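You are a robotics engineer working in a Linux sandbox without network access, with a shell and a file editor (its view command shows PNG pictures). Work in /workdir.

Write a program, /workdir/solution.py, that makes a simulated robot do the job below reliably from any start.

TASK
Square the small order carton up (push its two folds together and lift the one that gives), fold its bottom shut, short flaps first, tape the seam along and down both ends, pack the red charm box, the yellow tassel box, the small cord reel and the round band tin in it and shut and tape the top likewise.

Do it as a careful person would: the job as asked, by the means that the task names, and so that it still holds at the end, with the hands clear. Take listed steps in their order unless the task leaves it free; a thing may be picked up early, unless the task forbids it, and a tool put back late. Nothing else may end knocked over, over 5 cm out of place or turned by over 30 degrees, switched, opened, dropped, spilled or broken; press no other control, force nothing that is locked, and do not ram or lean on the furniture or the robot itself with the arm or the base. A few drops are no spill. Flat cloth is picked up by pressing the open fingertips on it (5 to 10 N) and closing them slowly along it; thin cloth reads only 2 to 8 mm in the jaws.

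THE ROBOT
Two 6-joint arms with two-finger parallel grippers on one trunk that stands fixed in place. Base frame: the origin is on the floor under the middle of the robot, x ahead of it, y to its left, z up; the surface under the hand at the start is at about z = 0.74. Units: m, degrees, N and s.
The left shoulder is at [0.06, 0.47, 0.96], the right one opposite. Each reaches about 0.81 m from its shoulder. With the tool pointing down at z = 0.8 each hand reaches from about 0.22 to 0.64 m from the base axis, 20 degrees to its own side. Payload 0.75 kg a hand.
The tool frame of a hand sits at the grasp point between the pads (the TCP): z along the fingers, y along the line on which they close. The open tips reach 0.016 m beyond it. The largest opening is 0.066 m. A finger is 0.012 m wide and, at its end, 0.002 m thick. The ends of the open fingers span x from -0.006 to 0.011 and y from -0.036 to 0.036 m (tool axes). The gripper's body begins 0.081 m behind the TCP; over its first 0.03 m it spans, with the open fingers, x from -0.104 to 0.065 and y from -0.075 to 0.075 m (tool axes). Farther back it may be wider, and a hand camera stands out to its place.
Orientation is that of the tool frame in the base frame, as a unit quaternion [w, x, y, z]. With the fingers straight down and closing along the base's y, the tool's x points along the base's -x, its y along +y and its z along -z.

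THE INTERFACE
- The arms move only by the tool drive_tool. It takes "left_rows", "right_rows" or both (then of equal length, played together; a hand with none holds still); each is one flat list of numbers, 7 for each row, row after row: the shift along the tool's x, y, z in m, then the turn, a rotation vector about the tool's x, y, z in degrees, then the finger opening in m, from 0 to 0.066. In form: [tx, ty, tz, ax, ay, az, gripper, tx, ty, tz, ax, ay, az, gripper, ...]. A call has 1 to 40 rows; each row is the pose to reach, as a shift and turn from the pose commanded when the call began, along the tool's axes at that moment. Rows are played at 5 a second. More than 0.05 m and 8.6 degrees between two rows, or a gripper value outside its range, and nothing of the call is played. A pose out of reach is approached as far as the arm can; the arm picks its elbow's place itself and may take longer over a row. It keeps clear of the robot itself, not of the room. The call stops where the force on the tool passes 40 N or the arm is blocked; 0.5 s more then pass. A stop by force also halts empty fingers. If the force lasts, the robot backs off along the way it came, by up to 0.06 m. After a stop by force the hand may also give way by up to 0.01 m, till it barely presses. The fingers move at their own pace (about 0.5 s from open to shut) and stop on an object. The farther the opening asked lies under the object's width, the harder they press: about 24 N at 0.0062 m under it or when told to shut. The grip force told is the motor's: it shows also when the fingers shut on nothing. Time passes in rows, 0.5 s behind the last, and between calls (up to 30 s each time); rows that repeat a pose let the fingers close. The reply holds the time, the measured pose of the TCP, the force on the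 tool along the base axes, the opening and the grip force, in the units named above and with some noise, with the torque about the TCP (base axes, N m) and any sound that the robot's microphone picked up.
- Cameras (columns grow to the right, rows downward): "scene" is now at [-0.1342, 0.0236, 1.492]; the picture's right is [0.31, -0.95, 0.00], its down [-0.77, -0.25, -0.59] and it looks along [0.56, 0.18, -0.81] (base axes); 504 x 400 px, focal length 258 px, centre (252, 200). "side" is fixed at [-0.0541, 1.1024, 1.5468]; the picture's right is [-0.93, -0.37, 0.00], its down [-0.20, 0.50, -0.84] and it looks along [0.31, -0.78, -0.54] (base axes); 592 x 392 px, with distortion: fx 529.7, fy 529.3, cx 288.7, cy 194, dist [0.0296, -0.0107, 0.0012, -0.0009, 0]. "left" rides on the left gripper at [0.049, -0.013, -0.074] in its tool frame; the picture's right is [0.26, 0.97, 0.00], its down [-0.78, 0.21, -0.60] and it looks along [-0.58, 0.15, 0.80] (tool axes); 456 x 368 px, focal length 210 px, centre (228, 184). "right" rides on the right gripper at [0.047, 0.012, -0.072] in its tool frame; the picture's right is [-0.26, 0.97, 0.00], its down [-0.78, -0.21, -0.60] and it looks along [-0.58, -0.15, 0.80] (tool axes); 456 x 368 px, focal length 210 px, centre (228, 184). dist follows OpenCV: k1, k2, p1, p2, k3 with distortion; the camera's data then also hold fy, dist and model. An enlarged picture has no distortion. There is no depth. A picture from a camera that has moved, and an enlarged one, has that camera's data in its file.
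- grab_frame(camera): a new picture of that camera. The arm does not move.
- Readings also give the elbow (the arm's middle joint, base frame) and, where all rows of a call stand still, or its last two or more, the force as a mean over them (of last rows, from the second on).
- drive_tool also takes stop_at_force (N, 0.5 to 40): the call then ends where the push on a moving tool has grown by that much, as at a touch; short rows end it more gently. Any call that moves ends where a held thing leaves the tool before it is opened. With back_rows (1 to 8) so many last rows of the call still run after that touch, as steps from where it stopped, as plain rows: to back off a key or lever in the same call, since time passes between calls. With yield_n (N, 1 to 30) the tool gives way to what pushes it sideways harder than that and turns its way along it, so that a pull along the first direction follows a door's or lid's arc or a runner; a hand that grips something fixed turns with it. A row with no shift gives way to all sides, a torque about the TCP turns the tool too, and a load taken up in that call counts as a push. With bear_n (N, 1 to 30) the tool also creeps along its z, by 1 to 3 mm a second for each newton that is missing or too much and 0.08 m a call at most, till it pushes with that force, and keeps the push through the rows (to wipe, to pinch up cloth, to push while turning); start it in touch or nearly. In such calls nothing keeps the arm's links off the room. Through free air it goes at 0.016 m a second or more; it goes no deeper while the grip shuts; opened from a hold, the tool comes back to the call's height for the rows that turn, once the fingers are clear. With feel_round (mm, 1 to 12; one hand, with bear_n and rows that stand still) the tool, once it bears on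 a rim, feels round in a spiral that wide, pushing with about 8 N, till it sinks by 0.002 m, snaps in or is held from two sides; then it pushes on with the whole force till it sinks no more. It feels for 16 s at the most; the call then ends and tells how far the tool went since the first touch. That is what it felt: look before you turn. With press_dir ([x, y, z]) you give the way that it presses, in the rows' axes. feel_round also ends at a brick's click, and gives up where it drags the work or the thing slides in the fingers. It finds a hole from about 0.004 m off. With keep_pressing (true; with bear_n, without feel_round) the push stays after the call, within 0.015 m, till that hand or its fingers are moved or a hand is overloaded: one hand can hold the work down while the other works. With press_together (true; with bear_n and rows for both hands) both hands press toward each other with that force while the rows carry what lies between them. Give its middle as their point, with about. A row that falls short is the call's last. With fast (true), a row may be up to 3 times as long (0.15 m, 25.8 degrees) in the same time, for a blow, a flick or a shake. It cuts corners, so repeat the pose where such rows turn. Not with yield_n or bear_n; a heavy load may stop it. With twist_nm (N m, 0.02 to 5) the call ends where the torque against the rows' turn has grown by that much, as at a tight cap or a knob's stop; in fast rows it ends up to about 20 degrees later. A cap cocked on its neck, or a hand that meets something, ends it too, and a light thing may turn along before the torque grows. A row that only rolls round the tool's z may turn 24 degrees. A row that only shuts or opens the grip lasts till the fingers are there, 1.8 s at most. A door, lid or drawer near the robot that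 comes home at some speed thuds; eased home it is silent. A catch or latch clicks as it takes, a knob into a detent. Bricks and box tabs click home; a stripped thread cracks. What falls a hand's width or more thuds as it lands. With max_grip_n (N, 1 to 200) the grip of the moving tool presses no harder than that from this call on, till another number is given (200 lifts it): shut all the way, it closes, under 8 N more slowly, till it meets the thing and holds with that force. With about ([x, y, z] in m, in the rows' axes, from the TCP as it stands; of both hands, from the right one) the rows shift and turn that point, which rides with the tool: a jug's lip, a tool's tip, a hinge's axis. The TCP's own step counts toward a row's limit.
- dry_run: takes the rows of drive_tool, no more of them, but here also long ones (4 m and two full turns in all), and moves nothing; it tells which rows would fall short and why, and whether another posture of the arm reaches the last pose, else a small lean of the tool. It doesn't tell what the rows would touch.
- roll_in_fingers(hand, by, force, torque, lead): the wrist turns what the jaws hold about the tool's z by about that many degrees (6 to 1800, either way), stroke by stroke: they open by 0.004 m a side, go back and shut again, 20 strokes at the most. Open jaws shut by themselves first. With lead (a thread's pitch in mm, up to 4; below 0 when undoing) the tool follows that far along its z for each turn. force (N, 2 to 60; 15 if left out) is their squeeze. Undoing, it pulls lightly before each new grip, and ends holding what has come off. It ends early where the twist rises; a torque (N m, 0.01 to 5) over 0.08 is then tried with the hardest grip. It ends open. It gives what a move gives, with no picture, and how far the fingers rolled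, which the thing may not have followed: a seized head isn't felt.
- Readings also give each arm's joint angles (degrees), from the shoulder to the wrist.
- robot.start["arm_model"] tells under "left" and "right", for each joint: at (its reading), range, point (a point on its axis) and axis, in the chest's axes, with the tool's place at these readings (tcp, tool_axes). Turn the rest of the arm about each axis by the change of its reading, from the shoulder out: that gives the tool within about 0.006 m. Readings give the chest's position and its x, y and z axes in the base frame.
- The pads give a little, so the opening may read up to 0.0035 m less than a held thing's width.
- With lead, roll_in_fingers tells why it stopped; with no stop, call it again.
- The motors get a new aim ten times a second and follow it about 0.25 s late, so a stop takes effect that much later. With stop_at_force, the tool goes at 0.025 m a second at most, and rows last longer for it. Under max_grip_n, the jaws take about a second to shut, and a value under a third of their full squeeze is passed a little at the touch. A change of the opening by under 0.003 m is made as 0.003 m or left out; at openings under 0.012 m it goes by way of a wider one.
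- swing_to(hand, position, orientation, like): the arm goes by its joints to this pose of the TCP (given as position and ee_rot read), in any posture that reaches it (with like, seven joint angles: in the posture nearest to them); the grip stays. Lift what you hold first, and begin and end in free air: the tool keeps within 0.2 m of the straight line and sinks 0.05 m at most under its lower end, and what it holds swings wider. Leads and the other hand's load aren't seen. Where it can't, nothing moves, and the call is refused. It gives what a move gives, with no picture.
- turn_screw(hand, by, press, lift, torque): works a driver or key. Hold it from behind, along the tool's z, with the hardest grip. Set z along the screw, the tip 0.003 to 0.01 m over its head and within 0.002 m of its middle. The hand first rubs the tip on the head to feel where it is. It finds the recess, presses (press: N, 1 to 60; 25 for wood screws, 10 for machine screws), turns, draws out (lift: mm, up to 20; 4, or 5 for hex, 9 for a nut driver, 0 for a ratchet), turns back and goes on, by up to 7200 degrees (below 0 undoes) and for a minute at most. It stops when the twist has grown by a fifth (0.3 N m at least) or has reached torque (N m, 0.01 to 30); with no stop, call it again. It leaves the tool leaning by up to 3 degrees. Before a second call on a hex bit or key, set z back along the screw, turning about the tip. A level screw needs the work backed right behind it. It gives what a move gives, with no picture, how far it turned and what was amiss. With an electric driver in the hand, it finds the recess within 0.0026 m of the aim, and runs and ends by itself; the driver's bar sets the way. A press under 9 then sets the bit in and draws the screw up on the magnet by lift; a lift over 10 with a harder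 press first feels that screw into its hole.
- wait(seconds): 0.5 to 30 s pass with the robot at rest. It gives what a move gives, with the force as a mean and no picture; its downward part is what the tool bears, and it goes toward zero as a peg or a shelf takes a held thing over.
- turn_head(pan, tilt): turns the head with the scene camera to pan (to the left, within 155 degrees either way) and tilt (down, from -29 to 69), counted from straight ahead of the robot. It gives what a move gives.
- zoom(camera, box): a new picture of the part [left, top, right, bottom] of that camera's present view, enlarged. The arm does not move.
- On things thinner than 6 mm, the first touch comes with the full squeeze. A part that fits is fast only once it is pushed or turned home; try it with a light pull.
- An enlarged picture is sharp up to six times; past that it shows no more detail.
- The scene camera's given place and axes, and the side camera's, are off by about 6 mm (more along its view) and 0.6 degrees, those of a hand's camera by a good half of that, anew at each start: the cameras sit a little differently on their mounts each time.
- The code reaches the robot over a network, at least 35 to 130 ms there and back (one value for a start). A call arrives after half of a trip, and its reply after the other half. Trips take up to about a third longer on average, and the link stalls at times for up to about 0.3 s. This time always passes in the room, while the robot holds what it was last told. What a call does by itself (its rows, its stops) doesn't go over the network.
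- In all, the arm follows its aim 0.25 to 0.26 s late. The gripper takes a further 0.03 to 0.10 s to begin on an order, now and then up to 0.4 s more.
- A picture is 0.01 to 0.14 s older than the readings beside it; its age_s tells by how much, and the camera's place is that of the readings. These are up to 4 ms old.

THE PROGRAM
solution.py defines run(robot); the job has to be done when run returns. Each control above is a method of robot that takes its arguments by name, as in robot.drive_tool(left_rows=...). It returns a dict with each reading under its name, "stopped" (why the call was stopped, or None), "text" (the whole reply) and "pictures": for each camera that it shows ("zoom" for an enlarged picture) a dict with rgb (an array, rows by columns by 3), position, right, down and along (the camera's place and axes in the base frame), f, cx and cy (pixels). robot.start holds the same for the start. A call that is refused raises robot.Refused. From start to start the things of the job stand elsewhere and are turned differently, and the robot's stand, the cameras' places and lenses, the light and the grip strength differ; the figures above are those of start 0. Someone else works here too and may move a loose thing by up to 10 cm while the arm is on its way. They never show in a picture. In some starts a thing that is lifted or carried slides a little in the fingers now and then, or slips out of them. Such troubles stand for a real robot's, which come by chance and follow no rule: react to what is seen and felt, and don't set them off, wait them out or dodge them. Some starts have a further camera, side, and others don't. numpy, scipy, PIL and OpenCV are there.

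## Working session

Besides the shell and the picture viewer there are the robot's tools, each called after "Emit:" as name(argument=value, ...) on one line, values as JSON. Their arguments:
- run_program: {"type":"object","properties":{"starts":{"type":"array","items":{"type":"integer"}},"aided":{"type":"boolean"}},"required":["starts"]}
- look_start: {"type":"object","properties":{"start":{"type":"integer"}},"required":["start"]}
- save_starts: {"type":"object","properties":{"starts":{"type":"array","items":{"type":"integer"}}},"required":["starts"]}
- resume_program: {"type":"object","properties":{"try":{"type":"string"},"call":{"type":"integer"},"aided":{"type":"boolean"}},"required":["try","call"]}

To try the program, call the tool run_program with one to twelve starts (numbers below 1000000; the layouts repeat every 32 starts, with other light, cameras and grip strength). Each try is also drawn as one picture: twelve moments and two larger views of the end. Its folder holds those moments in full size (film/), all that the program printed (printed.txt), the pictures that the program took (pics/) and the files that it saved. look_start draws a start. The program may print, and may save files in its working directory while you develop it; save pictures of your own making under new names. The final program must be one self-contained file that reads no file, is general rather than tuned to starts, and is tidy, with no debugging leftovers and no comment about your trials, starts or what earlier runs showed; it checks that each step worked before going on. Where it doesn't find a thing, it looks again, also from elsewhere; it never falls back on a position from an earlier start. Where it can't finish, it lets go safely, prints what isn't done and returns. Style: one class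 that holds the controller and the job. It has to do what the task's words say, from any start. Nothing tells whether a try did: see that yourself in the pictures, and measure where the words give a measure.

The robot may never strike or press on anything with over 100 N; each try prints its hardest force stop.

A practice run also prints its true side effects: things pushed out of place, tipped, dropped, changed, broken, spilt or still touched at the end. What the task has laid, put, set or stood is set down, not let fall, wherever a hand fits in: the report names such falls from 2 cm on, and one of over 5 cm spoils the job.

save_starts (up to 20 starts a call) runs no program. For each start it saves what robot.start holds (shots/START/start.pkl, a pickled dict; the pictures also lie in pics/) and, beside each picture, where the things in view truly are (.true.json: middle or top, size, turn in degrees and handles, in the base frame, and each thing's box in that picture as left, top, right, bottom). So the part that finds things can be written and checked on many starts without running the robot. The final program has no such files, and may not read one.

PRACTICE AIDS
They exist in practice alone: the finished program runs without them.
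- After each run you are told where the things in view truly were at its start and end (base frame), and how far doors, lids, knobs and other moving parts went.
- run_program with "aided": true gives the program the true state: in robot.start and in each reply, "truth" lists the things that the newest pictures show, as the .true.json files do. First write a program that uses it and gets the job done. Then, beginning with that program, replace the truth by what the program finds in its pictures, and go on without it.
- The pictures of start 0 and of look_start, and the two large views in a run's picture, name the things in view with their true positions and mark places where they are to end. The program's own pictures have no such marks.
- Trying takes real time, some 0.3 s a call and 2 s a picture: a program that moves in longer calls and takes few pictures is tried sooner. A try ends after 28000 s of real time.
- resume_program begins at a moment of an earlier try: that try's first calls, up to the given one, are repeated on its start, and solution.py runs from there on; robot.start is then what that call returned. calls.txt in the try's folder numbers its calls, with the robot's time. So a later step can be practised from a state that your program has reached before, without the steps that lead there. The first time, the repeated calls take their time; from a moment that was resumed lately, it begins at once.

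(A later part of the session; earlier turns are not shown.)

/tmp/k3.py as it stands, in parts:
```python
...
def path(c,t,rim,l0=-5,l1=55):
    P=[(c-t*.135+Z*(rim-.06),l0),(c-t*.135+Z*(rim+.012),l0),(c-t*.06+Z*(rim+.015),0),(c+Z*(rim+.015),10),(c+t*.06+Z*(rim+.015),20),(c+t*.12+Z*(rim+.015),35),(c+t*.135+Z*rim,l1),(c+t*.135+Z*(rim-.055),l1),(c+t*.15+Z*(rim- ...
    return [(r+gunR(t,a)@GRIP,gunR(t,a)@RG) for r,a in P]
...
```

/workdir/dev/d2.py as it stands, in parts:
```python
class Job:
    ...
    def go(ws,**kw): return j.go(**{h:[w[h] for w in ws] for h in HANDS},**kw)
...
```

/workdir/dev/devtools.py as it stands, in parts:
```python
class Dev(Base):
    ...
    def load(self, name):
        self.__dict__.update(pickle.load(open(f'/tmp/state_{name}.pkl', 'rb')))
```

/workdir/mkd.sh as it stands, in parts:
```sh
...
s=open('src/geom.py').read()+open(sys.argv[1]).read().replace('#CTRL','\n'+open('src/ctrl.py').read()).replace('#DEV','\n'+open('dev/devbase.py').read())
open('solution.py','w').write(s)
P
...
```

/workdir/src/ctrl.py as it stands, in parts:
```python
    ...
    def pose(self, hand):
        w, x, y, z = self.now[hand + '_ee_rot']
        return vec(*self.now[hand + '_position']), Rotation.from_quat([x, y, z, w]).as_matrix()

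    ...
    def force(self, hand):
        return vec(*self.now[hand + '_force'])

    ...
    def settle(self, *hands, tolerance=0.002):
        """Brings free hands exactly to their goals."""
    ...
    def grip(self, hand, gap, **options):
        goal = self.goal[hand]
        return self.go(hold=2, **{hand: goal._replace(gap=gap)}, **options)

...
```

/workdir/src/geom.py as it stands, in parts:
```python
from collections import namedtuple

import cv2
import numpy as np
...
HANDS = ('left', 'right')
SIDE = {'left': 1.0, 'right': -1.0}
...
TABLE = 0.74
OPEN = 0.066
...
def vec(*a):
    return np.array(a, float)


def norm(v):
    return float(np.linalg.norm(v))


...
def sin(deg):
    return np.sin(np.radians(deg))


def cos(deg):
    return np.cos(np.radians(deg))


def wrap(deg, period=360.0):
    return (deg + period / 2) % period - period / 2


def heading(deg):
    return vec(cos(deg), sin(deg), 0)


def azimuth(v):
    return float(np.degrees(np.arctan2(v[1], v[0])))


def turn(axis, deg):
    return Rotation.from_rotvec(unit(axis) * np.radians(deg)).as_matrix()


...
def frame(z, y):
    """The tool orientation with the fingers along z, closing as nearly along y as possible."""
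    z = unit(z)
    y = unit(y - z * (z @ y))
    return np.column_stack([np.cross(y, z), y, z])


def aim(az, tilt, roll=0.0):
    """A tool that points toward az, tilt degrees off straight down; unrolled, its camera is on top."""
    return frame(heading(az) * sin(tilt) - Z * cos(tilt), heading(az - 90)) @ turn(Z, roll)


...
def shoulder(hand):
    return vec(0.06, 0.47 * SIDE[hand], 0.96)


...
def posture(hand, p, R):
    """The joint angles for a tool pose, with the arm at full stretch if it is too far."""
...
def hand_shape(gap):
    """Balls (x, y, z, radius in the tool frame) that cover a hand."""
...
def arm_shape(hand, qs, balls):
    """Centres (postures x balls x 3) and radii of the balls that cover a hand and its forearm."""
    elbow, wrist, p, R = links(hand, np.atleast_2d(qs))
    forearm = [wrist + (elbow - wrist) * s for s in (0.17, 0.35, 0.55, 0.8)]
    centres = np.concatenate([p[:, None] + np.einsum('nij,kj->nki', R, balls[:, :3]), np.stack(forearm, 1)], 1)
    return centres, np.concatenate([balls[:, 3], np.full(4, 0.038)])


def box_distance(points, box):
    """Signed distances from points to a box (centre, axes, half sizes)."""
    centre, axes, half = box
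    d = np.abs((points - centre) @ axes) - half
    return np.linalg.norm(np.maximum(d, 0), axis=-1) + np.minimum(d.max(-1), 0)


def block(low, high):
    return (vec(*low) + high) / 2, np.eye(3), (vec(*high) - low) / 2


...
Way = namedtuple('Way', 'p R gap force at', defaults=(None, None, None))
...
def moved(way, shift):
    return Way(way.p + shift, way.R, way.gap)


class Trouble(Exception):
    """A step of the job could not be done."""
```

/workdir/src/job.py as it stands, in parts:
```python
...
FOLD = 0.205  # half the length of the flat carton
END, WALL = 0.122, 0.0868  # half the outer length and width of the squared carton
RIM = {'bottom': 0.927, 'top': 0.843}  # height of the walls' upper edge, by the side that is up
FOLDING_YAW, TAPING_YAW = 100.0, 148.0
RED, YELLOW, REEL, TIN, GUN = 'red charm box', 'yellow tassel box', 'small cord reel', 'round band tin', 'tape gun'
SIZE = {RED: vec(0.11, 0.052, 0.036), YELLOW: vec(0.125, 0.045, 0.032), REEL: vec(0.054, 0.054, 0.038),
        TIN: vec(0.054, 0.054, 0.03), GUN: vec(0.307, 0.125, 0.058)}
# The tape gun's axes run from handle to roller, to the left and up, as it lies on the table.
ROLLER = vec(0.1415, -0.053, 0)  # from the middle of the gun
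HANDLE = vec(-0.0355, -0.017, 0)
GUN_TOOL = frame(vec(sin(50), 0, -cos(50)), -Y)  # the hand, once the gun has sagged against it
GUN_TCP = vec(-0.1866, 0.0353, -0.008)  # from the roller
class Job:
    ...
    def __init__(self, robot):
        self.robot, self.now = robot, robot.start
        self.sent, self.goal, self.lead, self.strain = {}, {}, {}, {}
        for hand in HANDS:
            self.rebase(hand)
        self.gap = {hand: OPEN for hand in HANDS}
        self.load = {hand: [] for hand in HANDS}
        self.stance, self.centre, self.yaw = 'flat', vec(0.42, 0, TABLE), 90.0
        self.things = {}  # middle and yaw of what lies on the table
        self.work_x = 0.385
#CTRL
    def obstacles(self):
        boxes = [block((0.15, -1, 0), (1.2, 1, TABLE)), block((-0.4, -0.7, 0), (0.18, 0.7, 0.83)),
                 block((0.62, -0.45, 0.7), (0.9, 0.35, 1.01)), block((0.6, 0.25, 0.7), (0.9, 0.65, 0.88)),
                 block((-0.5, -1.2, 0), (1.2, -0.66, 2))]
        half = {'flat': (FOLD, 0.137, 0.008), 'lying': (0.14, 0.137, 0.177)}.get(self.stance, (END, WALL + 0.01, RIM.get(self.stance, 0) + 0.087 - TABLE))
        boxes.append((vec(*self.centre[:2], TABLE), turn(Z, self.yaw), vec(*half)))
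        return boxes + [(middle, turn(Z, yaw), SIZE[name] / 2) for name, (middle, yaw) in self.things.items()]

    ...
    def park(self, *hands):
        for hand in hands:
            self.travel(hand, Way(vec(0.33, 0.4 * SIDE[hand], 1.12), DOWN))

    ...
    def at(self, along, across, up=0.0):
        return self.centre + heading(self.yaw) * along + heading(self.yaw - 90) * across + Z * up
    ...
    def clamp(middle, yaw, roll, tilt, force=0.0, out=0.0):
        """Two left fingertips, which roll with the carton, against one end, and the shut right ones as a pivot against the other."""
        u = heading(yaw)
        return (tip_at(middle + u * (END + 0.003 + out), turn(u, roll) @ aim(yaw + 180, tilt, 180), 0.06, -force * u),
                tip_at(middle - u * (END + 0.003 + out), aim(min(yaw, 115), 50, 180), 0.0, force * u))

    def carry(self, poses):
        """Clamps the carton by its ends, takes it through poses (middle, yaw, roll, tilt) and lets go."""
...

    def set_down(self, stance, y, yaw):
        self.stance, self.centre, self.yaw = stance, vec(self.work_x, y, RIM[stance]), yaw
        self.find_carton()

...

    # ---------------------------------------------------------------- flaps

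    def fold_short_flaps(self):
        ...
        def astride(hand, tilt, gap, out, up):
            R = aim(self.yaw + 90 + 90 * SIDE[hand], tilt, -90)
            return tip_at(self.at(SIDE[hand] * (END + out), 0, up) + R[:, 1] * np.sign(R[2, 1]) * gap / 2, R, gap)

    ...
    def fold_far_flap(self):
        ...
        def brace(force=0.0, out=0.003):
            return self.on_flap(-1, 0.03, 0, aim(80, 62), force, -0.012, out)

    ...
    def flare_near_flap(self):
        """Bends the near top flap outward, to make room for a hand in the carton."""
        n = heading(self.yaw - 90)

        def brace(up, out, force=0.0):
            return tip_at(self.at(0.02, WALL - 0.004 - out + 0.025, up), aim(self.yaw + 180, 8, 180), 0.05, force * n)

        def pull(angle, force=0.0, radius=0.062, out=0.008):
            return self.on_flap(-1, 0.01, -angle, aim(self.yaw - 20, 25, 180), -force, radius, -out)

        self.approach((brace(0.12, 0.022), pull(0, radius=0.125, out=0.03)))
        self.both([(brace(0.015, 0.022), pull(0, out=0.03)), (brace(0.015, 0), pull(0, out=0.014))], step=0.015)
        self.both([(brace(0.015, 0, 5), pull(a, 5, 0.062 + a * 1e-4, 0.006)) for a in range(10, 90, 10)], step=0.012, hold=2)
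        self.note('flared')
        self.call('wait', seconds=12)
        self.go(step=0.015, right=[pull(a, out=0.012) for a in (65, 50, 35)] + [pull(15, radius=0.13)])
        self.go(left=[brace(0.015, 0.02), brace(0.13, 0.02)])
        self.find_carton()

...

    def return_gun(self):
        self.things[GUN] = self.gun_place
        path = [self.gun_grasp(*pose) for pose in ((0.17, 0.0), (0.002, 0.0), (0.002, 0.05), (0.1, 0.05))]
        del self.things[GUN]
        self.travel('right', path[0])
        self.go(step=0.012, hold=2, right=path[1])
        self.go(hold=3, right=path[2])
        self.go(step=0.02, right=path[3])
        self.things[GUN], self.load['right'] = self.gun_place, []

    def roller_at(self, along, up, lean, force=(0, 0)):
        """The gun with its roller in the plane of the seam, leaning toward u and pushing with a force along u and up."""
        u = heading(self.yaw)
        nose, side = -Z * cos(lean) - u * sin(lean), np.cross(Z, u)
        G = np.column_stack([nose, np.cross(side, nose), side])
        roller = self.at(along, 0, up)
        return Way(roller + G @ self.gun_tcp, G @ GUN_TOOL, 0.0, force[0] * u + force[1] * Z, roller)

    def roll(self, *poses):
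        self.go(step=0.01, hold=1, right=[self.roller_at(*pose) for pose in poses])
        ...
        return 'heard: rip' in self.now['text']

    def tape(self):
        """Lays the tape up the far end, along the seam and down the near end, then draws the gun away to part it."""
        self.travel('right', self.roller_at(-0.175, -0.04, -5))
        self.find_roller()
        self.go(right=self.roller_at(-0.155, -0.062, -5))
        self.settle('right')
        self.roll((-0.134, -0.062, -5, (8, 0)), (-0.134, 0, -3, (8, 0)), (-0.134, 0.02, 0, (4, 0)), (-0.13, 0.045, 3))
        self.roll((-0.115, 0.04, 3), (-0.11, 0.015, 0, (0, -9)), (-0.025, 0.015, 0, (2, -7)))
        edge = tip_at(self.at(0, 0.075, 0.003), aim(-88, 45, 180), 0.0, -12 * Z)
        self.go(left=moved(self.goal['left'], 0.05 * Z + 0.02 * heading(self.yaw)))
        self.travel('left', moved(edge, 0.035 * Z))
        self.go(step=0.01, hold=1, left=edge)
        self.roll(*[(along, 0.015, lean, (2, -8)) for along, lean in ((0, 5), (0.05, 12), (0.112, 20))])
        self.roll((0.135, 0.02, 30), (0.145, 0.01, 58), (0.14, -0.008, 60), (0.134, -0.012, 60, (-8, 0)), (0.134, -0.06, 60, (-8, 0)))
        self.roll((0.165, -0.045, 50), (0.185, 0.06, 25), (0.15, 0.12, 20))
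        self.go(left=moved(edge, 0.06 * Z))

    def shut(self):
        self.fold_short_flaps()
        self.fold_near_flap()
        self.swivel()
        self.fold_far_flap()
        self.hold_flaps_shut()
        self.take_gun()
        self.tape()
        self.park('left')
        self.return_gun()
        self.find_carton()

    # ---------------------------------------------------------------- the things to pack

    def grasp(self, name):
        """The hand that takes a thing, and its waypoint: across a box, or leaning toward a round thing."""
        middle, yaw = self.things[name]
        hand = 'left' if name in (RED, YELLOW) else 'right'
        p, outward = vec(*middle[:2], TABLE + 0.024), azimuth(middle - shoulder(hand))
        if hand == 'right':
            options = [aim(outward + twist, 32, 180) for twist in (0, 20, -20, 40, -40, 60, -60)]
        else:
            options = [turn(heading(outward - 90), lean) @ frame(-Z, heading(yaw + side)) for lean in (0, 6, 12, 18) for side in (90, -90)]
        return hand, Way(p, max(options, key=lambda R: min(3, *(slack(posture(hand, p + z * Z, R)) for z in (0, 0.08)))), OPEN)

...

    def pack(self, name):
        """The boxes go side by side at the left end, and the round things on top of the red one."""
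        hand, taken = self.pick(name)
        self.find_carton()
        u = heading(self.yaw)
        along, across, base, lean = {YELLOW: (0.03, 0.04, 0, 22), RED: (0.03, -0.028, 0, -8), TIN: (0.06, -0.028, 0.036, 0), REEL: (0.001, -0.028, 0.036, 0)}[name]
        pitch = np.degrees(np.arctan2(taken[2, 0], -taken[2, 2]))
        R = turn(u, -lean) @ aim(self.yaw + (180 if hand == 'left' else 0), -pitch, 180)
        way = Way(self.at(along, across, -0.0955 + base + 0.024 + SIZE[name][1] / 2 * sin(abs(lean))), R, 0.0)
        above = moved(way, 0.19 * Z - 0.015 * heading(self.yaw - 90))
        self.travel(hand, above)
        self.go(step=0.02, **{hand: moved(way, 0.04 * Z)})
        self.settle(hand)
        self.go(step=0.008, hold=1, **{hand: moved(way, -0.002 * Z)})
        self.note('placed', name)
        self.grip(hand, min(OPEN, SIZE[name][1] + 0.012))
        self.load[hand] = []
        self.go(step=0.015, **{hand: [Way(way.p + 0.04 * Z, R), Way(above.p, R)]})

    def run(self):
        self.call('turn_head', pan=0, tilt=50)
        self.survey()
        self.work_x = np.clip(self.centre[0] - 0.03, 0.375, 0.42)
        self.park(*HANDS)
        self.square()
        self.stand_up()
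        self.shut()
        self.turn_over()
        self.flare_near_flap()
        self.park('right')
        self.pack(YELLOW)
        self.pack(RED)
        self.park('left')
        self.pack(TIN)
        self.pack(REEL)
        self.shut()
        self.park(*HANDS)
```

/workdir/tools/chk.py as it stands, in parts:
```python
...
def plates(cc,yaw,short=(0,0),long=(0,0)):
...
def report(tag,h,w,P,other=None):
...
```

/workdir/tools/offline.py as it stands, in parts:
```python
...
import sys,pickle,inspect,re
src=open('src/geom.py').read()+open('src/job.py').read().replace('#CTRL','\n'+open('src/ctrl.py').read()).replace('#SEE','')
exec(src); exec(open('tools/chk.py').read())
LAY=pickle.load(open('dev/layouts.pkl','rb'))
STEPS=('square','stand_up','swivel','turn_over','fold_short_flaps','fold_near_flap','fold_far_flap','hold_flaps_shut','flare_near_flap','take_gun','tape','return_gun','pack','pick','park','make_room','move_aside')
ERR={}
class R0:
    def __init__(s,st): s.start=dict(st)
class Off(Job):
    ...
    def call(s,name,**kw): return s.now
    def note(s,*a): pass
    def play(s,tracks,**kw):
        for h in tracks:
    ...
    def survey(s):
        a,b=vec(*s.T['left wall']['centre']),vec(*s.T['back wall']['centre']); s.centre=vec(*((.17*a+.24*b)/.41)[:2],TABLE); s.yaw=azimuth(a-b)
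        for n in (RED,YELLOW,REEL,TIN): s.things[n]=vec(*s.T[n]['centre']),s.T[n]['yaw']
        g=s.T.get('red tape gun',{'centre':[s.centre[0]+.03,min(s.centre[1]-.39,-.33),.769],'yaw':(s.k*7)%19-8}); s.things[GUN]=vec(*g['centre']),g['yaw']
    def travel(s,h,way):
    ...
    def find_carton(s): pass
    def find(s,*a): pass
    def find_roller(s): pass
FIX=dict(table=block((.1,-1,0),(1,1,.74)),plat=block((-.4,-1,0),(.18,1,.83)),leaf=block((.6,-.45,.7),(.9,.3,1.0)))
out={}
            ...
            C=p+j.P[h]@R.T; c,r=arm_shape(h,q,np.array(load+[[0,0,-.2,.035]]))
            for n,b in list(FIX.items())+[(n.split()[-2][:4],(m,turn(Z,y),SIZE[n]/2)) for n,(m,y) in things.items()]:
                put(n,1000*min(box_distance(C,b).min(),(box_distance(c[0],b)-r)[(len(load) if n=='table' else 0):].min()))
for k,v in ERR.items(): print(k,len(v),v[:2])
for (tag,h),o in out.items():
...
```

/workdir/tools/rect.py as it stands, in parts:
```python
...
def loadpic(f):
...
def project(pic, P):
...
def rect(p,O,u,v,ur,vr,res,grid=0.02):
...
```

```bash
cd /workdir && python3 - <<'E'
s=open('src/job.py').read()
def rep(a,b,n=1):
    global s
    assert s.count(a)>=1,a
    s=s.replace(a,b)
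rep("FOLDING_YAW, TAPING_YAW = 100.0, 148.0","FOLDING = vec(0.385, 0.025, 0), 100.0  # where the carton stands, and its yaw\nTAPING_Y, TAPING_YAW = -0.07, 148.0")
rep("        self.work_x = 0.385\n","        self.back = 0.6  # x of the leaflet that stands behind the work\n")
rep("block((0.62, -0.45, 0.7), (0.9, 0.35, 1.01))","block((self.back + 0.01, -0.45, 0.7), (1.0, 0.35, 1.05))")
rep("aim(min(yaw, 115), 50, 180)","aim(min(yaw, 105), 50, 180)")
a=s.index("    def set_down("); b=s.index("    # ---------------------------------------------------------------- flaps")
s=s[:a]+'''    def set_down(self, stance, place, yaw):
        self.stance, self.centre, self.yaw = stance, vec(*place[:2], RIM[stance]), yaw
        self.find_carton()

    def taping_place(self):
        return vec(np.clip(self.back - 0.25, 0.355, 0.395), TAPING_Y, 0), TAPING_YAW

    def stand_up(self):
        """Rolls the lying carton a quarter turn onto its top flaps."""
        place, yaw = FOLDING
        start, end = self.at(0, 0, 0.035), place + 0.877 * Z + heading(yaw - 90) * 0.035
        self.carry([(start, self.yaw, 90, 90), (start + 0.13 * Z, self.yaw, 90, 90), (end + 0.09 * Z, yaw, 180, 100), (end, yaw, 180, 110)])
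        self.set_down('bottom', place, yaw)

    def swivel(self):
        """Slides the carton round to where the tape gun reaches both its ends."""
        place, yaw = self.taping_place()
        start = self.at(0, 0, -0.03)
        self.carry([(start, self.yaw, 0, 33), (place + start[2] * Z, yaw, 0, 33)])
        self.set_down(self.stance, place, yaw)

    def turn_over(self):
        """Turns the carton from its top flaps onto its taped bottom."""
        place, yaw = FOLDING
        start = self.at(0, 0, -0.07)
        self.carry([(start, self.yaw, 0, 33), (start + 0.04 * Z, self.yaw, 0, 33), (place + 0.92 * Z, yaw, 0, 33), (place + 0.96 * Z, yaw, 0, 90),
                    (place + 0.96 * Z, yaw, -180, 90), (place + 0.89 * Z, yaw, -180, 125), (place + 0.813 * Z, yaw, -180, 125)])
        self.set_down('top', place, yaw)

'''+s[b:]
rep("R = aim(self.yaw + 90 + 90 * SIDE[hand], tilt, -90)","R = aim(self.yaw + 90 + 90 * SIDE[hand], tilt, 90 * SIDE[hand])")
rep("aim(80, 62), force","aim(75, 33, 180), force")
rep("self.at(0.02, WALL - 0.004 - out + 0.025, up), aim(self.yaw + 180, 8, 180), 0.05, force * n)","self.at(0.02, WALL - 0.004 - out + OPEN / 2, up), aim(self.yaw + 180, 17, 180), OPEN, force * n)")
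rep("brace(0.015,","brace(0.025,")
rep("self.roll((0.165, -0.045, 50), (0.185, 0.06, 25), (0.15, 0.12, 20))","self.roll((0.16, -0.045, 57), (0.17, 0.06, 45), (0.14, 0.1, 35))")
rep("self.travel('right', self.roller_at(-0.175, -0.04, -5))","self.travel('right', self.roller_at(-0.15, 0.04, 5))")
rep("self.go(right=self.roller_at(-0.155, -0.062, -5))","self.go(right=[self.roller_at(-0.152, 0, 0), self.roller_at(-0.15, -0.06, -5)])")
rep("(-0.134, -0.062, -5, (8, 0))","(-0.134, -0.06, -5, (8, 0))")
rep("(0.134, -0.06, 60, (-8, 0))","(0.134, -0.055, 60, (-8, 0))")
rep("        self.work_x = np.clip(self.centre[0] - 0.03, 0.375, 0.42)\n        self.park(*HANDS)\n","        self.park(*HANDS)\n        self.make_room()\n")
rep("YELLOW: (0.03, 0.04, 0, 22)","YELLOW: (0.03, 0.035, 0, 22)")
rep("base + 0.024 +","base + GRASP_HEIGHT +")
rep("# The tape gun's axes","GRASP_HEIGHT = 0.027\n# The tape gun's axes")
a=s.index("    def grasp("); b=s.index("    def pack(")
s=s[:a]+'''    def grasp(self, name, middle=None):
        """The hand that takes a thing, and its waypoint: across a box, or leaning toward a round thing."""
        middle, yaw = self.things[name][0] if middle is None else middle, self.things[name][1]
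        hand = 'left' if name in (RED, YELLOW) else 'right'
        p, outward = vec(*middle[:2], TABLE + GRASP_HEIGHT), azimuth(middle - shoulder(hand))
        if hand == 'right':
            options = [aim(outward + twist, 32, 180) for twist in (0, 15, -15, 30, -30, 45, -45, 60, -60)]
        else:
            options = [turn(heading(outward - 90), lean) @ frame(-Z, heading(yaw + side)) for lean in (0, 6, 12, 18) for side in (90, -90)]
            options.sort(key=lambda R: R[2, 0] > 0.03)
        boxes = [box for box in self.obstacles()[1:] if box[0] is not self.things[name][0]]

        def worth(R):
            qs = np.array([posture(hand, p + z * Z, R) for z in (0, 0.08)])
            centres, radii = arm_shape(hand, qs, hand_shape(OPEN))
            return min(4, *map(slack, qs)) + 400 * min(0.008, *((box_distance(centres, box) - radii).min() for box in boxes))

        return hand, Way(p, max(options, key=worth), OPEN)

    def pick(self, name):
        self.find(name)
        hand, way = self.grasp(name)
        self.travel(hand, moved(way, 0.08 * Z))
        self.find(name, hand)
        hand, way = self.grasp(name)
        self.go(**{hand: moved(way, 0.045 * Z)})
        self.settle(hand)
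        self.go(step=0.012, **{hand: way})
        self.note('at', name)
        self.grip(hand, 0.0, max_grip_n=12)
        self.call('wait', seconds=1)
        self.note('gripped', name)
        if abs(self.width(hand) - SIZE[name][1]) > 0.007:
            raise Trouble(f'the hand missed the {name}')
        return hand, way._replace(gap=0.0)

    def free_room(self, name, middle):
        """How far a thing at this place would keep from the room that the work needs, and from the other things."""
        length, width, _ = SIZE[name]
        points = middle + np.outer(np.linspace(-1, 1, 3) * (length - width) / 2, heading(self.things[name][1]))
        radius = width / 2 * (1 if length == width else 1.3)
        needed = [(vec(*place[:2], TABLE), turn(Z, yaw), vec(END + 0.03, WALL + 0.03, 1)) for place, yaw in (FOLDING, self.taping_place())]
        needed += [(self.at(side * FOLD, 0), turn(Z, self.yaw), vec(0.04, reach, 1)) for side, reach in ((1, 0.045), (-1, 0.03))]
        others = [(m, turn(Z, yaw), SIZE[other] / 2) for other, (m, yaw) in self.things.items() if other != name]
        others.append((self.centre, turn(Z, self.yaw), vec(FOLD - 0.015, 0.125, 1)))
        return [min(box_distance(points, box).min() for box in boxes) - radius for boxes in (needed, others)]

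    def make_room(self):
        """Moves aside what lies at the folds or where the carton is to stand."""
        for name in (RED, YELLOW, REEL, TIN):
            middle = self.things[name][0]
            if self.free_room(name, middle)[0] >= 0:
                continue
            places = [vec(x, y, middle[2]) for x in np.arange(max(0.27, self.centre[0] - 0.15), min(self.back - 0.05, 0.59), 0.01)
                      for y in np.arange(0.1, 0.5, 0.01) * np.sign(middle[1] - self.centre[1])]
            place = max(places, key=lambda p: min(0, *(self.free_room(name, p) - vec(0.012, 0.03))) - 0.02 * norm(p - middle))
            hand, way = self.pick(name)
            there = Way(vec(*place[:2], way.p[2]), way.R, 0.0)
            if hand == 'right':
                there = self.grasp(name, place)[1]._replace(gap=0.0)
            self.note('aside', name, middle, place)
            up = 0.05 * Z
            self.go(step=0.02, **{hand: [moved(way, up), moved(there, up)]})
            self.go(step=0.01, hold=1, **{hand: moved(there, -0.002 * Z)})
            self.grip(hand, OPEN)
            self.go(**{hand: Way(there.p + 0.08 * Z, there.R)})
            self.things[name] = place, self.things[name][1]
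            self.park(hand)

'''+s[b:]
rep("""        hand, taken = self.pick(name)
        self.find_carton()
""","""        hand, taken = self.pick(name)
        self.go(step=0.02, **{hand: moved(taken, 0.08 * Z)})
        del self.things[name]
        self.load[hand] = [[x, 0, 0.005, 0.032] for x in np.linspace(-1, 1, 3) * (SIZE[name][0] - 0.05) / 2]
        self.find_carton()
""")
rep("np.arctan2(taken[2, 0], -taken[2, 2])","np.arctan2(taken.R[2, 0], -taken.R[2, 2])")
open('src/job.py','w').write(s)
s=open('tools/offline.py').read()
rep("s.things[GUN]=vec(*g['centre']),g['yaw']","s.things[GUN]=vec(*g['centre']),g['yaw']; s.back=BACK.get(s.k,max(.6,s.centre[0]+.25))")
rep("ERR={}","ERR={}; BACK={11:.71,17:.62,30:.70,7:.6,24:.76,3:.78,4:.67,27:.68,0:.78}")
rep("list(FIX.items())+","list(FIX.items())+[('leaf',block((j.back+.015,-.45,.7),(.9,.25,1.04)))]+")
rep(",leaf=block((.6,-.45,.7),(.9,.3,1.0)))",")")
rep("    def note(s,*a): pass","    def note(s,*a):\n        if a[0]=='aside': ASIDE.append('%d:%s%.0f'%(s.k,a[1].split()[-2][0],100*norm(a[2]-a[3]))+('!%.0f,%.0f'%tuple(vec(*s.free_room(a[1],a[3]))*1000) if min(s.free_room(a[1],a[3])-vec(.011,.029))<0 else ''))")
rep("class R0","ASIDE=[]\nclass R0")
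rep("for k,v in ERR","print(*ASIDE)\nfor k,v in ERR")
open('tools/offline.py','w').write(s)
E
nproc; time python3 tools/offline.py 0 3 7 11 24 12 2>&1 | tail -60
```

```text
2
3:b3 7:b3 11:c3 11:c3 24:c8 24:t4 12:c8
('lying', 'stand_up', 'the left hand cannot reach its place') 1 [(11, [-10, 74, 34, -86, 102, 18])]
f:square l table=8(0) char=8(7) tass=-8(11) q2=-1(11)[-20,69,45,-48,75,109] q3=-4(11)[-8,67,24,-47,108,91]
f:square r q6=-2(11)[39,18,119,-33,35,-174]
l:stand_up l q2=-1(11)[-14,69,41,-87,98,21] leaf=12(11)
b:return_gun/t r leaf=12(7)
b:return_gun r leaf=12(7)
b:turn_over l char=10(3) q6=-1(0)[-28,22,130,-106,42,173]
t:pack/t l leaf=-5(7)
t:swivel l q5=-6(7)[-55,17,124,-24,6,28]
t:tape r plat=-22(7)
t:return_gun/t r leaf=12(7) q6=0(11)[-9,-5,83,7,80,172]
t:return_gun r leaf=12(7)
f:make_room r q5=-8(12)[43,11,137,-94,4,101]
real	0m41.215s
user	0m41.180s
sys	0m0.067s
```

```bash
cd /workdir && sed -i 's/yaw, -180, /yaw, 180, /g; s/, 0, 33)/, 0, 28)/g' src/job.py && cat > /tmp/r.py <<'E'
exec(open('tools/rect.py').read())
import pickle
out={}
for s in range(32):
    p=loadpic(f'shots/{s}/pics/000_scene.png'); res=.005
    U,V=np.meshgrid(np.arange(-.5,.6,res),np.arange(.5,1.0,res))
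    q=project(p,np.stack([V,U,U*0+.74],-1)).astype(np.float32)-.5
    im=cv2.remap(p['rgb'],q[...,0],q[...,1],cv2.INTER_LINEAR).astype(float)
    w=im.min(-1); m=(w>.7*np.percentile(w,97))&(im.max(-1)<1.3*w)
    m=cv2.morphologyEx(m.astype(np.uint8),cv2.MORPH_OPEN,np.ones((2,9)))>0
    m&=(U<.33)
    n,lab,st,_=cv2.connectedComponentsWithStats(m.astype(np.uint8)); keep=np.isin(lab,[i for i in range(1,n) if st[i,4]>60])
    first=np.array([V[keep[:,i],i].min() if keep[:,i].any() else 9 for i in range(U.shape[1])]); f=np.percentile(first[first<9],10); ys=U[0][first<f+.05]
    out[s]=round(f,3); print('%d:%.2f[%.2f,%.2f]'%(s,f,ys.min(),ys.max()),end='  ')
pickle.dump(out,open('dev/back.pkl','wb'))
E
python3 /tmp/r.py; cat > /tmp/s.py <<'E'
import sys; sys.argv=['x']; s=open('tools/offline.py').read(); exec(s[:s.index('out={}')])
j=Off(0); j.gun_tcp=GUN_TCP
for x,y,yaw in ((.355,-.07,148),(.385,-.07,148),(.375,-.10,140),(.385,-.12,135),(.385,-.13,130)):
  j.yaw=yaw; print(x,y,yaw,'rollx %.3f'%(x-.265*cos(yaw)+.02*sin(yaw)))
  for z in (.927,.843):
    j.centre=vec(x,y,z); P=plates(j.centre,yaw,(90,90),(90,90)); P={k:P[k] for k in ('plat','table')}
    for a in ((-.15,-.06,-5),(.112,.015,20),(.145,.01,58),(.134,-.055,60))[(0 if z>.9 else 3):]: report('  %s'%(a,),'right',j.roller_at(*a),P)
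E
python3 /tmp/s.py
```

```text
0:0.75[0.10,0.28]  1:0.68[0.10,0.28]  2:0.69[-0.14,0.23]  3:0.80[-0.10,0.23]  4:0.67[-0.08,0.33]  5:0.72[-0.03,0.16]  6:0.69[-0.14,-0.03]  7:0.60[-0.30,0.10]  8:0.64[-0.03,0.23]  9:0.67[-0.17,0.27]  10:0.67[-0.18,0.07]  11:0.72[-0.22,0.10]  12:0.67[0.05,0.21]  13:0.59[-0.23,0.13]  14:0.80[0.04,0.28]  15:0.74[-0.10,0.08]  16:0.60[-0.08,0.27]  17:0.64[-0.02,0.12]  18:0.67[-0.03,0.17]  19:0.78[-0.10,0.20]  20:0.72[-0.16,0.28]  21:0.69[0.04,0.22]  22:0.74[-0.07,0.17]  23:0.66[-0.08,0.33]  24:0.78[-0.36,0.07]  25:0.64[-0.16,0.10]  26:0.65[-0.15,0.13]  27:0.69[-0.02,0.17]  28:0.73[0.07,0.30]  29:0.79[-0.10,0.17]  30:0.71[0.06,0.31]  31:0.66[-0.02,0.22]  0.355 -0.07 148 rollx 0.590
  (-0.15, -0.06, -5) r [ 24.  19.  75.  30.  57. -42.] slack 45 xmax 0.58 
  (0.112, 0.015, 20) r [ 81.   9.  75. -33.  65.  21.] slack 47 xmax 0.26 
  (0.145, 0.01, 58) r [103.  38.  55. -66.  89.  24.] slack 27 xmax 0.11 
  (0.134, -0.055, 60) r [103.  40.  65. -68.  85.  35.] slack 28 xmax 0.11 
  (0.134, -0.055, 60) r [103.  47.  70. -69.  81.  45.] slack 21 xmax 0.11 
0.385 -0.07 148 rollx 0.620
  (-0.15, -0.06, -5) r [ 23.  25.  66.  30.  60. -42.] slack 38 xmax 0.61 
  (0.112, 0.015, 20) r [ 77.  11.  74. -31.  63.  17.] slack 46 xmax 0.29 
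  (0.145, 0.01, 58) r [100.  36.  57. -66.  86.  24.] slack 29 xmax 0.14 
  (0.134, -0.055, 60) r [100.  39.  67. -69.  82.  34.] slack 29 xmax 0.14 
  (0.134, -0.055, 60) r [100.  46.  72. -71.  78.  45.] slack 22 xmax 0.14 
0.375 -0.1 140 rollx 0.591
  (-0.15, -0.06, -5) r [ 19.  13.  83.  29.  53. -41.] slack 41 xmax 0.58 
  (0.112, 0.015, 20) r [ 78.  11.  74. -35.  68.  26.] slack 46 xmax 0.28 
  (0.145, 0.01, 58) r [ 98.  44.  44. -66.  94.  21.] slack 16 xmax 0.15 
  (0.134, -0.055, 60) r [ 98.  45.  57. -67.  89.  32.] slack 23 xmax 0.16 
  (0.134, -0.055, 60) r [ 98.  51.  62. -68.  85.  43.] slack 17 xmax 0.16 
0.385 -0.12 135 rollx 0.587
  (-0.15, -0.06, -5) r [ 16.  10.  88.  29.  51. -39.] slack 39 xmax 0.57 
  (0.112, 0.015, 20) r [ 76.  11.  73. -36.  70.  28.] slack 45 xmax 0.29 
  (0.145, 0.01, 58) r [ 95.  48.  37. -67.  97.  19.] slack 9 xmax 0.18 
  (0.134, -0.055, 60) r [ 95.  47.  52. -67.  92.  31.] slack 21 xmax 0.19 
  (0.134, -0.055, 60) r [ 95.  53.  57. -67.  88.  41.] slack 15 xmax 0.19 
0.385 -0.13 130 rollx 0.571
  (-0.15, -0.06, -5) r [ 15.   5.  94.  27.  48. -36.] slack 36 xmax 0.56 
  (0.112, 0.015, 20) r [ 75.  13.  70. -38.  73.  31.] slack 42 xmax 0.30 
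  (0.145, 0.01, 58) r [ 93.  61.  12. -69. 105.   9.] slack -16 xmax 0.20 
  (0.134, -0.055, 60) r [ 93.  54.  39. -67.  97.  26.] slack 11 xmax 0.20 
  (0.134, -0.055, 60) r [ 93.  59.  46. -66.  92.  37.] slack 9 xmax 0.20 
```

```bash
cd /workdir && python3 - <<'E'
s=open('src/job.py').read()
def rep(a,b,n=1):
    global s
    assert s.count(a)>=1,a
    s=s.replace(a,b)
rep("TAPING_Y, TAPING_YAW = -0.07, 148.0","TAPING = (vec(0.395, -0.07, 0), 148.0), (vec(0.387, -0.085, 0), 144.0), (vec(0.38, -0.1, 0), 139.0)")
rep("        self.back = 0.6  # x of the leaflet that stands behind the work\n","        self.leaflet = block((0.6, -0.45, 0.7), (1.0, 0.35, 1.05))\n        self.taping = TAPING[0]\n")
rep("block((self.back + 0.01, -0.45, 0.7), (1.0, 0.35, 1.05))","self.leaflet")
a=s.index("    def taping_place("); b=s.index("    def stand_up(")
s=s[:a]+s[b:]
rep("self.taping_place()","self.taping")
rep("min(self.back - 0.05, 0.59)","min(self.leaflet[0][0] - self.leaflet[2][0] - 0.06, 0.59)")
rep('''        """Moves aside what lies at the folds or where the carton is to stand."""
''','''        """Chooses where to tape, and moves aside what lies at the folds or where the carton is to stand."""
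        def room(place, yaw):
            gun, gun_yaw = self.things[GUN]
            roll = box_distance(gun + turn(Z, gun_yaw) @ ROLL, (place + TABLE * Z, turn(Z, yaw), vec(END, WALL, 1))) - 0.055
            return min(0.025, roll, box_distance(place + 0.9 * Z - 0.27 * heading(yaw), self.leaflet))

        self.taping = max(TAPING, key=lambda choice: room(*choice))
''')
rep("ROLLER = vec(0.1415, -0.053, 0)  # from the middle of the gun\n","ROLL = vec(0.0345, 0.009, 0)  # from the middle of the gun\nROLLER = vec(0.1415, -0.053, 0)\n")
rep("(0.145, 0.01, 58), (0.14, -0.008, 60), (0.134, -0.012, 60, (-8, 0)), (0.134, -0.055, 60, (-8, 0))","(0.145, 0.01, 54), (0.14, -0.008, 56), (0.134, -0.012, 56, (-8, 0)), (0.134, -0.055, 56, (-8, 0))")
rep("(0.16, -0.045, 57), (0.17, 0.06, 45), (0.14, 0.1, 35)","(0.148, -0.035, 54), (0.155, 0.03, 50), (0.15, 0.09, 40)")
a=s.index("    def shut("); b=s.index("    # ---------------------------------------------------------------- the things to pack")
s=s[:a]+s[b:]
rep("    def return_gun(self):\n","    def return_gun(self):\n        self.park('left')\n")
rep("""        hand, taken = self.pick(name)
""","""        self.park('right' if name in (RED, YELLOW) else 'left')
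        hand, taken = self.pick(name)
""")
a=s.index("    def run(self):")
s=s[:a]+'''    def plan(self):
        def shutting(side):
            return [(f'fold the short {side} flaps', self.fold_short_flaps), (f'fold the near {side} flap', self.fold_near_flap),
                    (f'turn the carton for taping the {side}', self.swivel), (f'fold the far {side} flap', self.fold_far_flap),
                    (f'hold the {side} shut', self.hold_flaps_shut), ('take the tape gun', self.take_gun),
                    (f'tape the {side}', self.tape), ('put the tape gun back', self.return_gun)]

        return [('find the things', self.survey), ('make room', self.make_room), ('square the carton', self.square),
                ('stand the carton up', self.stand_up), *shutting('bottom'), ('turn the carton over', self.turn_over),
                ('open the top wide', self.flare_near_flap),
                *[(f'pack the {name}', partial(self.pack, name)) for name in (YELLOW, RED, TIN, REEL)], *shutting('top'),
                ('clear the hands', partial(self.park, *HANDS))]

    def run(self):
        for _, step in self.plan():
            step()
'''
open('src/job.py','w').write(s)
s=open('src/geom.py').read(); rep("from collections import namedtuple\n","from collections import namedtuple\nfrom functools import partial\n"); open('src/geom.py','w').write(s)
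s=open('tools/offline.py').read()
rep("s.back=BACK.get(s.k,max(.6,s.centre[0]+.25))","s.leaflet=block((BACK[s.k]+.015,s.centre[1]-.22,.7),(1,s.centre[1]+.25,1.05)); s.park(*HANDS)")
rep("BACK={11:.71,17:.62,30:.70,7:.6,24:.76,3:.78,4:.67,27:.68,0:.78}","BACK=pickle.load(open('dev/back.pkl','rb'))")
rep("block((j.back+.015,-.45,.7),(.9,.25,1.04))","j.leaflet")
rep("'park','make_room'","'park','survey','make_room'")
open('tools/offline.py','w').write(s)
E
cat > dev/aided.py <<'E'
import time, pickle, json, os, traceback
LAY = pickle.load(open('/workdir/dev/layouts.pkl', 'rb')); BACK = pickle.load(open('/workdir/dev/back.pkl', 'rb'))
def _f(v, k=1000): return ','.join('%.0f' % (x * k) for x in np.ravel(v))

class Dev(Job):
    def __init__(self, robot):
        self.calls = 0; self.T = {}; self.seen = {}; self.out = open('log.txt', 'w', buffering=1); self.sounds = []
        super().__init__(robot); self.take(robot.start)
    def say(self, *a): print(*a, file=self.out)
    def take(self, r):
        self.seen = {t['name'].replace('small order carton ', ''): t for t in r.get('truth') or []}; self.T.update(self.seen)
    def call(self, name, **kw):
        r = super().call(name, **kw); self.calls += 1
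        if r.get('pictures'): self.take(r)
        for l in r['text'].split('\n'):
            if 'heard' in l: self.sounds.append(l.split('heard:')[-1].strip()[:30])
            elif name == 'drive_tool' and not r.get('stopped') and not l.startswith(('t:', 'left_', 'right_', 'chest', 'head', 'left joints', 'right joints', 'stops so far')): self.say('   TEXT', self.calls, l[:130])
        if r.get('stopped'): self.say('   STOP', self.calls, str(r['stopped'])[:110])
        return r
    def peek(self, P=None, half=.3):
        if not hasattr(self, 'view'): self.view = {k: v for k, v in self.call('grab_frame', camera='scene')['pictures']['scene'].items() if k != 'rgb'}
        p = self.view; d = (self.centre if P is None else vec(*P)) - p['position']; z = d @ p['along']
        u, v = p['cx'] + p['f'] * (d @ p['right']) / z, p['cy'] + p['f'] * (d @ p['down']) / z
        h = min(half * p['f'] / z, 252); k = 400 / 504; u = np.clip(u, h, 504 - h); v = np.clip(v, h * k, 400 - h * k)
        return self.call('zoom', camera='scene', box=[int(round(x)) for x in (u - h, v - h * k, u + h, v + h * k)])['pictures']['zoom']
    def true_carton(self):
        T = self.T
        if self.stance == 'flat':
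            a, b = vec(*T['left wall']['centre']), vec(*T['back wall']['centre'])
            return vec(*((.17 * a + .24 * b) / .41)[:2], TABLE), azimuth(a - b)
        if 'small order carton' not in self.seen: self.say('   no front wall'); return self.centre, self.yaw
        f = T['small order carton']; yaw = self.yaw + wrap(f['yaw'] - self.yaw, 180)
        if self.stance == 'lying': return vec(*f['centre'][:2], .8285), yaw
        return vec(*f['centre'][:2], RIM[self.stance]) + heading(yaw - 90) * .085 * (1 if self.stance == 'bottom' else -1), yaw
    def state(self):
        s = ''
        if 'left wall' in self.seen: s += 'wall%.0f' % self.seen['left wall']['now']
        if self.stance in RIM:
            for n, t in self.seen.items():
                if n.endswith(self.stance + ' flap'):
                    d = vec(*t['pivot']) - self.centre; a, b = d @ heading(self.yaw), d @ heading(self.yaw - 90)
                    s += ' ' + ({'left': 'L', 'right': 'R'}.get(n.split()[0]) or ('F' if b > 0 else 'N')) + '%.0f' % t['now']
        f = self.seen.get('small order carton')
        if f and self.stance != 'flat':
            c, yaw = self.true_carton(); d = c - self.centre
            s += ' d(%s) yaw%.0f z%.0f t%s' % (_f([d @ heading(self.yaw), d @ heading(self.yaw - 90)]), yaw, f['centre'][2] * 1000, f.get('tilt'))
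        return s
    def note(self, tag, *a):
        self.peek(self.things[a[0]][0] if a and isinstance(a[0], str) and a[0] in self.things else self.things[GUN][0] if tag == 'gun gripped' else None)
        s = f'[{self.calls}|{self.now["t"]:.0f}] {tag} ' + ' '.join(x.split()[-2] if isinstance(x, str) else str(np.round(x, 3).tolist()).replace(' ', '') for x in a) + ':'
        for h in HANDS:
            if norm(self.goal[h].p - vec(0.33, 0.4 * SIDE[h], 1.12)) > .01: s += f' {h[0].upper()} e({_f(self.pose(h)[0] - self.goal[h].p)}) F({_f(self.force(h), 1)}) g{self.width(h) * 1000:.0f}'
        if a and isinstance(a[0], str) and a[0] in self.seen:
            t = self.seen[a[0]]; h = 'left' if 'box' in a[0] else 'right'; s += f' item-tcp({_f((vec(*t["centre"]) - self.pose(h)[0]) @ self.pose(h)[1])}) t{t.get("tilt")}'
        else: s += ' | ' + self.state()
        self.say(s, *dict.fromkeys(self.sounds)); self.sounds = []
    def survey(self):
        self.call('turn_head', pan=0, tilt=50); self.park(*HANDS); self.peek([.42, 0, .74], .62)
        self.centre, self.yaw = self.true_carton()
        for n in (RED, YELLOW, REEL, TIN, GUN): self.truth(n)
        k = min(LAY, key=lambda k: sum(norm(vec(*LAY[k][0][n]['centre']) - self.things[n][0]) for n in (RED, YELLOW, REEL, TIN)))
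        self.leaflet = block((BACK[k] + .015, self.centre[1] - .22, .7), (1, self.centre[1] + .25, 1.05))
    def truth(self, n):
        t = self.T['red ' + n if n == GUN else n]; self.things[n] = vec(*t['centre']), t['yaw']
    def find(self, name, hand=None):
        old = self.things[name][0]; self.peek(old, .25); self.truth(name)
        if norm(old - self.things[name][0]) > .004: self.say('   moved', name, _f(self.things[name][0] - old))
    def find_carton(self):
        self.peek(); self.say(f'[{self.calls}]   carton', self.state()); self.centre, self.yaw = self.true_carton()
    def find_roller(self):
        self.peek(); t = self.seen.get('red tape gun'); p, R = self.pose('right'); G = R @ GUN_TOOL.T
        if t: self.say('   gun centre off', _f((vec(*t['centre']) - (p - G @ (GUN_TCP + ROLLER))) @ G), t['yaw'], t['tilt'], 'read tilt %.0f' % np.degrees(np.arccos(G[2, 2])))
    def inside(self):
        self.peek(half=.2); s = ''
        for n in (YELLOW, RED, TIN, REEL):
            if n not in self.things and n in self.seen:
                t = self.seen[n]; d = vec(*t['centre']) - self.centre
                s += ' %s(%s) y%.0f t%s' % (n.split()[-2], _f([d @ heading(self.yaw), d @ heading(self.yaw - 90), d[2]]), wrap(t['yaw'] - self.yaw, 180), t.get('tilt'))
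        self.say('   inside', s, self.state())
    def run(self):
        first, last = 0, LAST
        if self.robot.start['t'] > 0:
            first = RESUME[1]; self.__dict__.update(pickle.load(open(f'/workdir/runs/{RESUME[0]}/st{first}.pkl', 'rb'))); self.goal = {h: Way(*w) for h, w in self.goal.items()}
        for i, (what, step) in list(enumerate(self.plan()))[first:last]:
            d = {k: v for k, v in self.__dict__.items() if k not in ('robot', 'now', 'out')}; d['goal'] = {h: tuple(w) for h, w in self.goal.items()}
            pickle.dump(d, open(f'st{i}.pkl', 'wb')); self.say(f'## {i} {what} @{self.calls}')
            try: step()
            except Exception as e:
                self.say('FAILED', repr(e), [f'{f.name}:{f.lineno}' for f in traceback.extract_tb(e.__traceback__)][1:]); self.note('end'); return
            if what.startswith('pack'): self.inside()

def run(robot):
    Dev(robot).run()
E
cat > mka.sh <<'E'
#!/bin/bash
# mka.sh LAST [run step]: aided build
cd /workdir; python3 - "$@" <<'P'
import sys,os
a=sys.argv[1:]
see=open('src/see.py').read() if os.path.exists('src/see.py') and os.environ.get('SEE') else ''
s=open('src/geom.py').read()+open('src/job.py').read().replace('#CTRL','\n'+open('src/ctrl.py').read()).replace('#SEE',see)
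s+=f'\n\nLAST={a[0]}; RESUME={(a[1],int(a[2])) if len(a)>1 else None}\n'+open('dev/aided.py').read()
open('solution.py','w').write(s)
P
python3 -m py_compile solution.py
E
chmod +x mka.sh; ./mka.sh 99; python3 tools/offline.py 0 7 13 16 24 2>&1 | tail -30
```

```text
7:b3 13:c3 13:b9 16:b28 24:c8 24:t4
f:square l table=8(0) char=8(7)
b:swivel r leaf=6(7)
b:take_gun r q5=-1(13)[8,19,137,73,11,100]
b:tape/t r leaf=0(13)
b:tape r q3=-4(7)[92,45,24,-55,102,4] leaf=-13(13)
b:return_gun/t r q3=-12(7)[93,39,16,-56,104,5]
b:return_gun r q5=-1(13)[8,19,137,71,11,102] band=0(16)
b:turn_over/t r leaf=9(7)
b:turn_over l char=10(7)
t:pick/t l leaf=9(16)
t:pick l leaf=6(16)
t:pack l leaf=6(16)
t:pack/t l leaf=4(16)
t:pick r plat=8(16) tape=-6(13)
t:swivel r leaf=6(7)
t:take_gun r q5=-1(13)[8,19,137,73,11,100]
t:tape/t r leaf=-4(16)
t:tape r leaf=-13(13)
t:return_gun r q5=-1(13)[8,19,137,71,11,102]
f:make_room r q5=-6(16)[18,18,125,28,6,-32]
```

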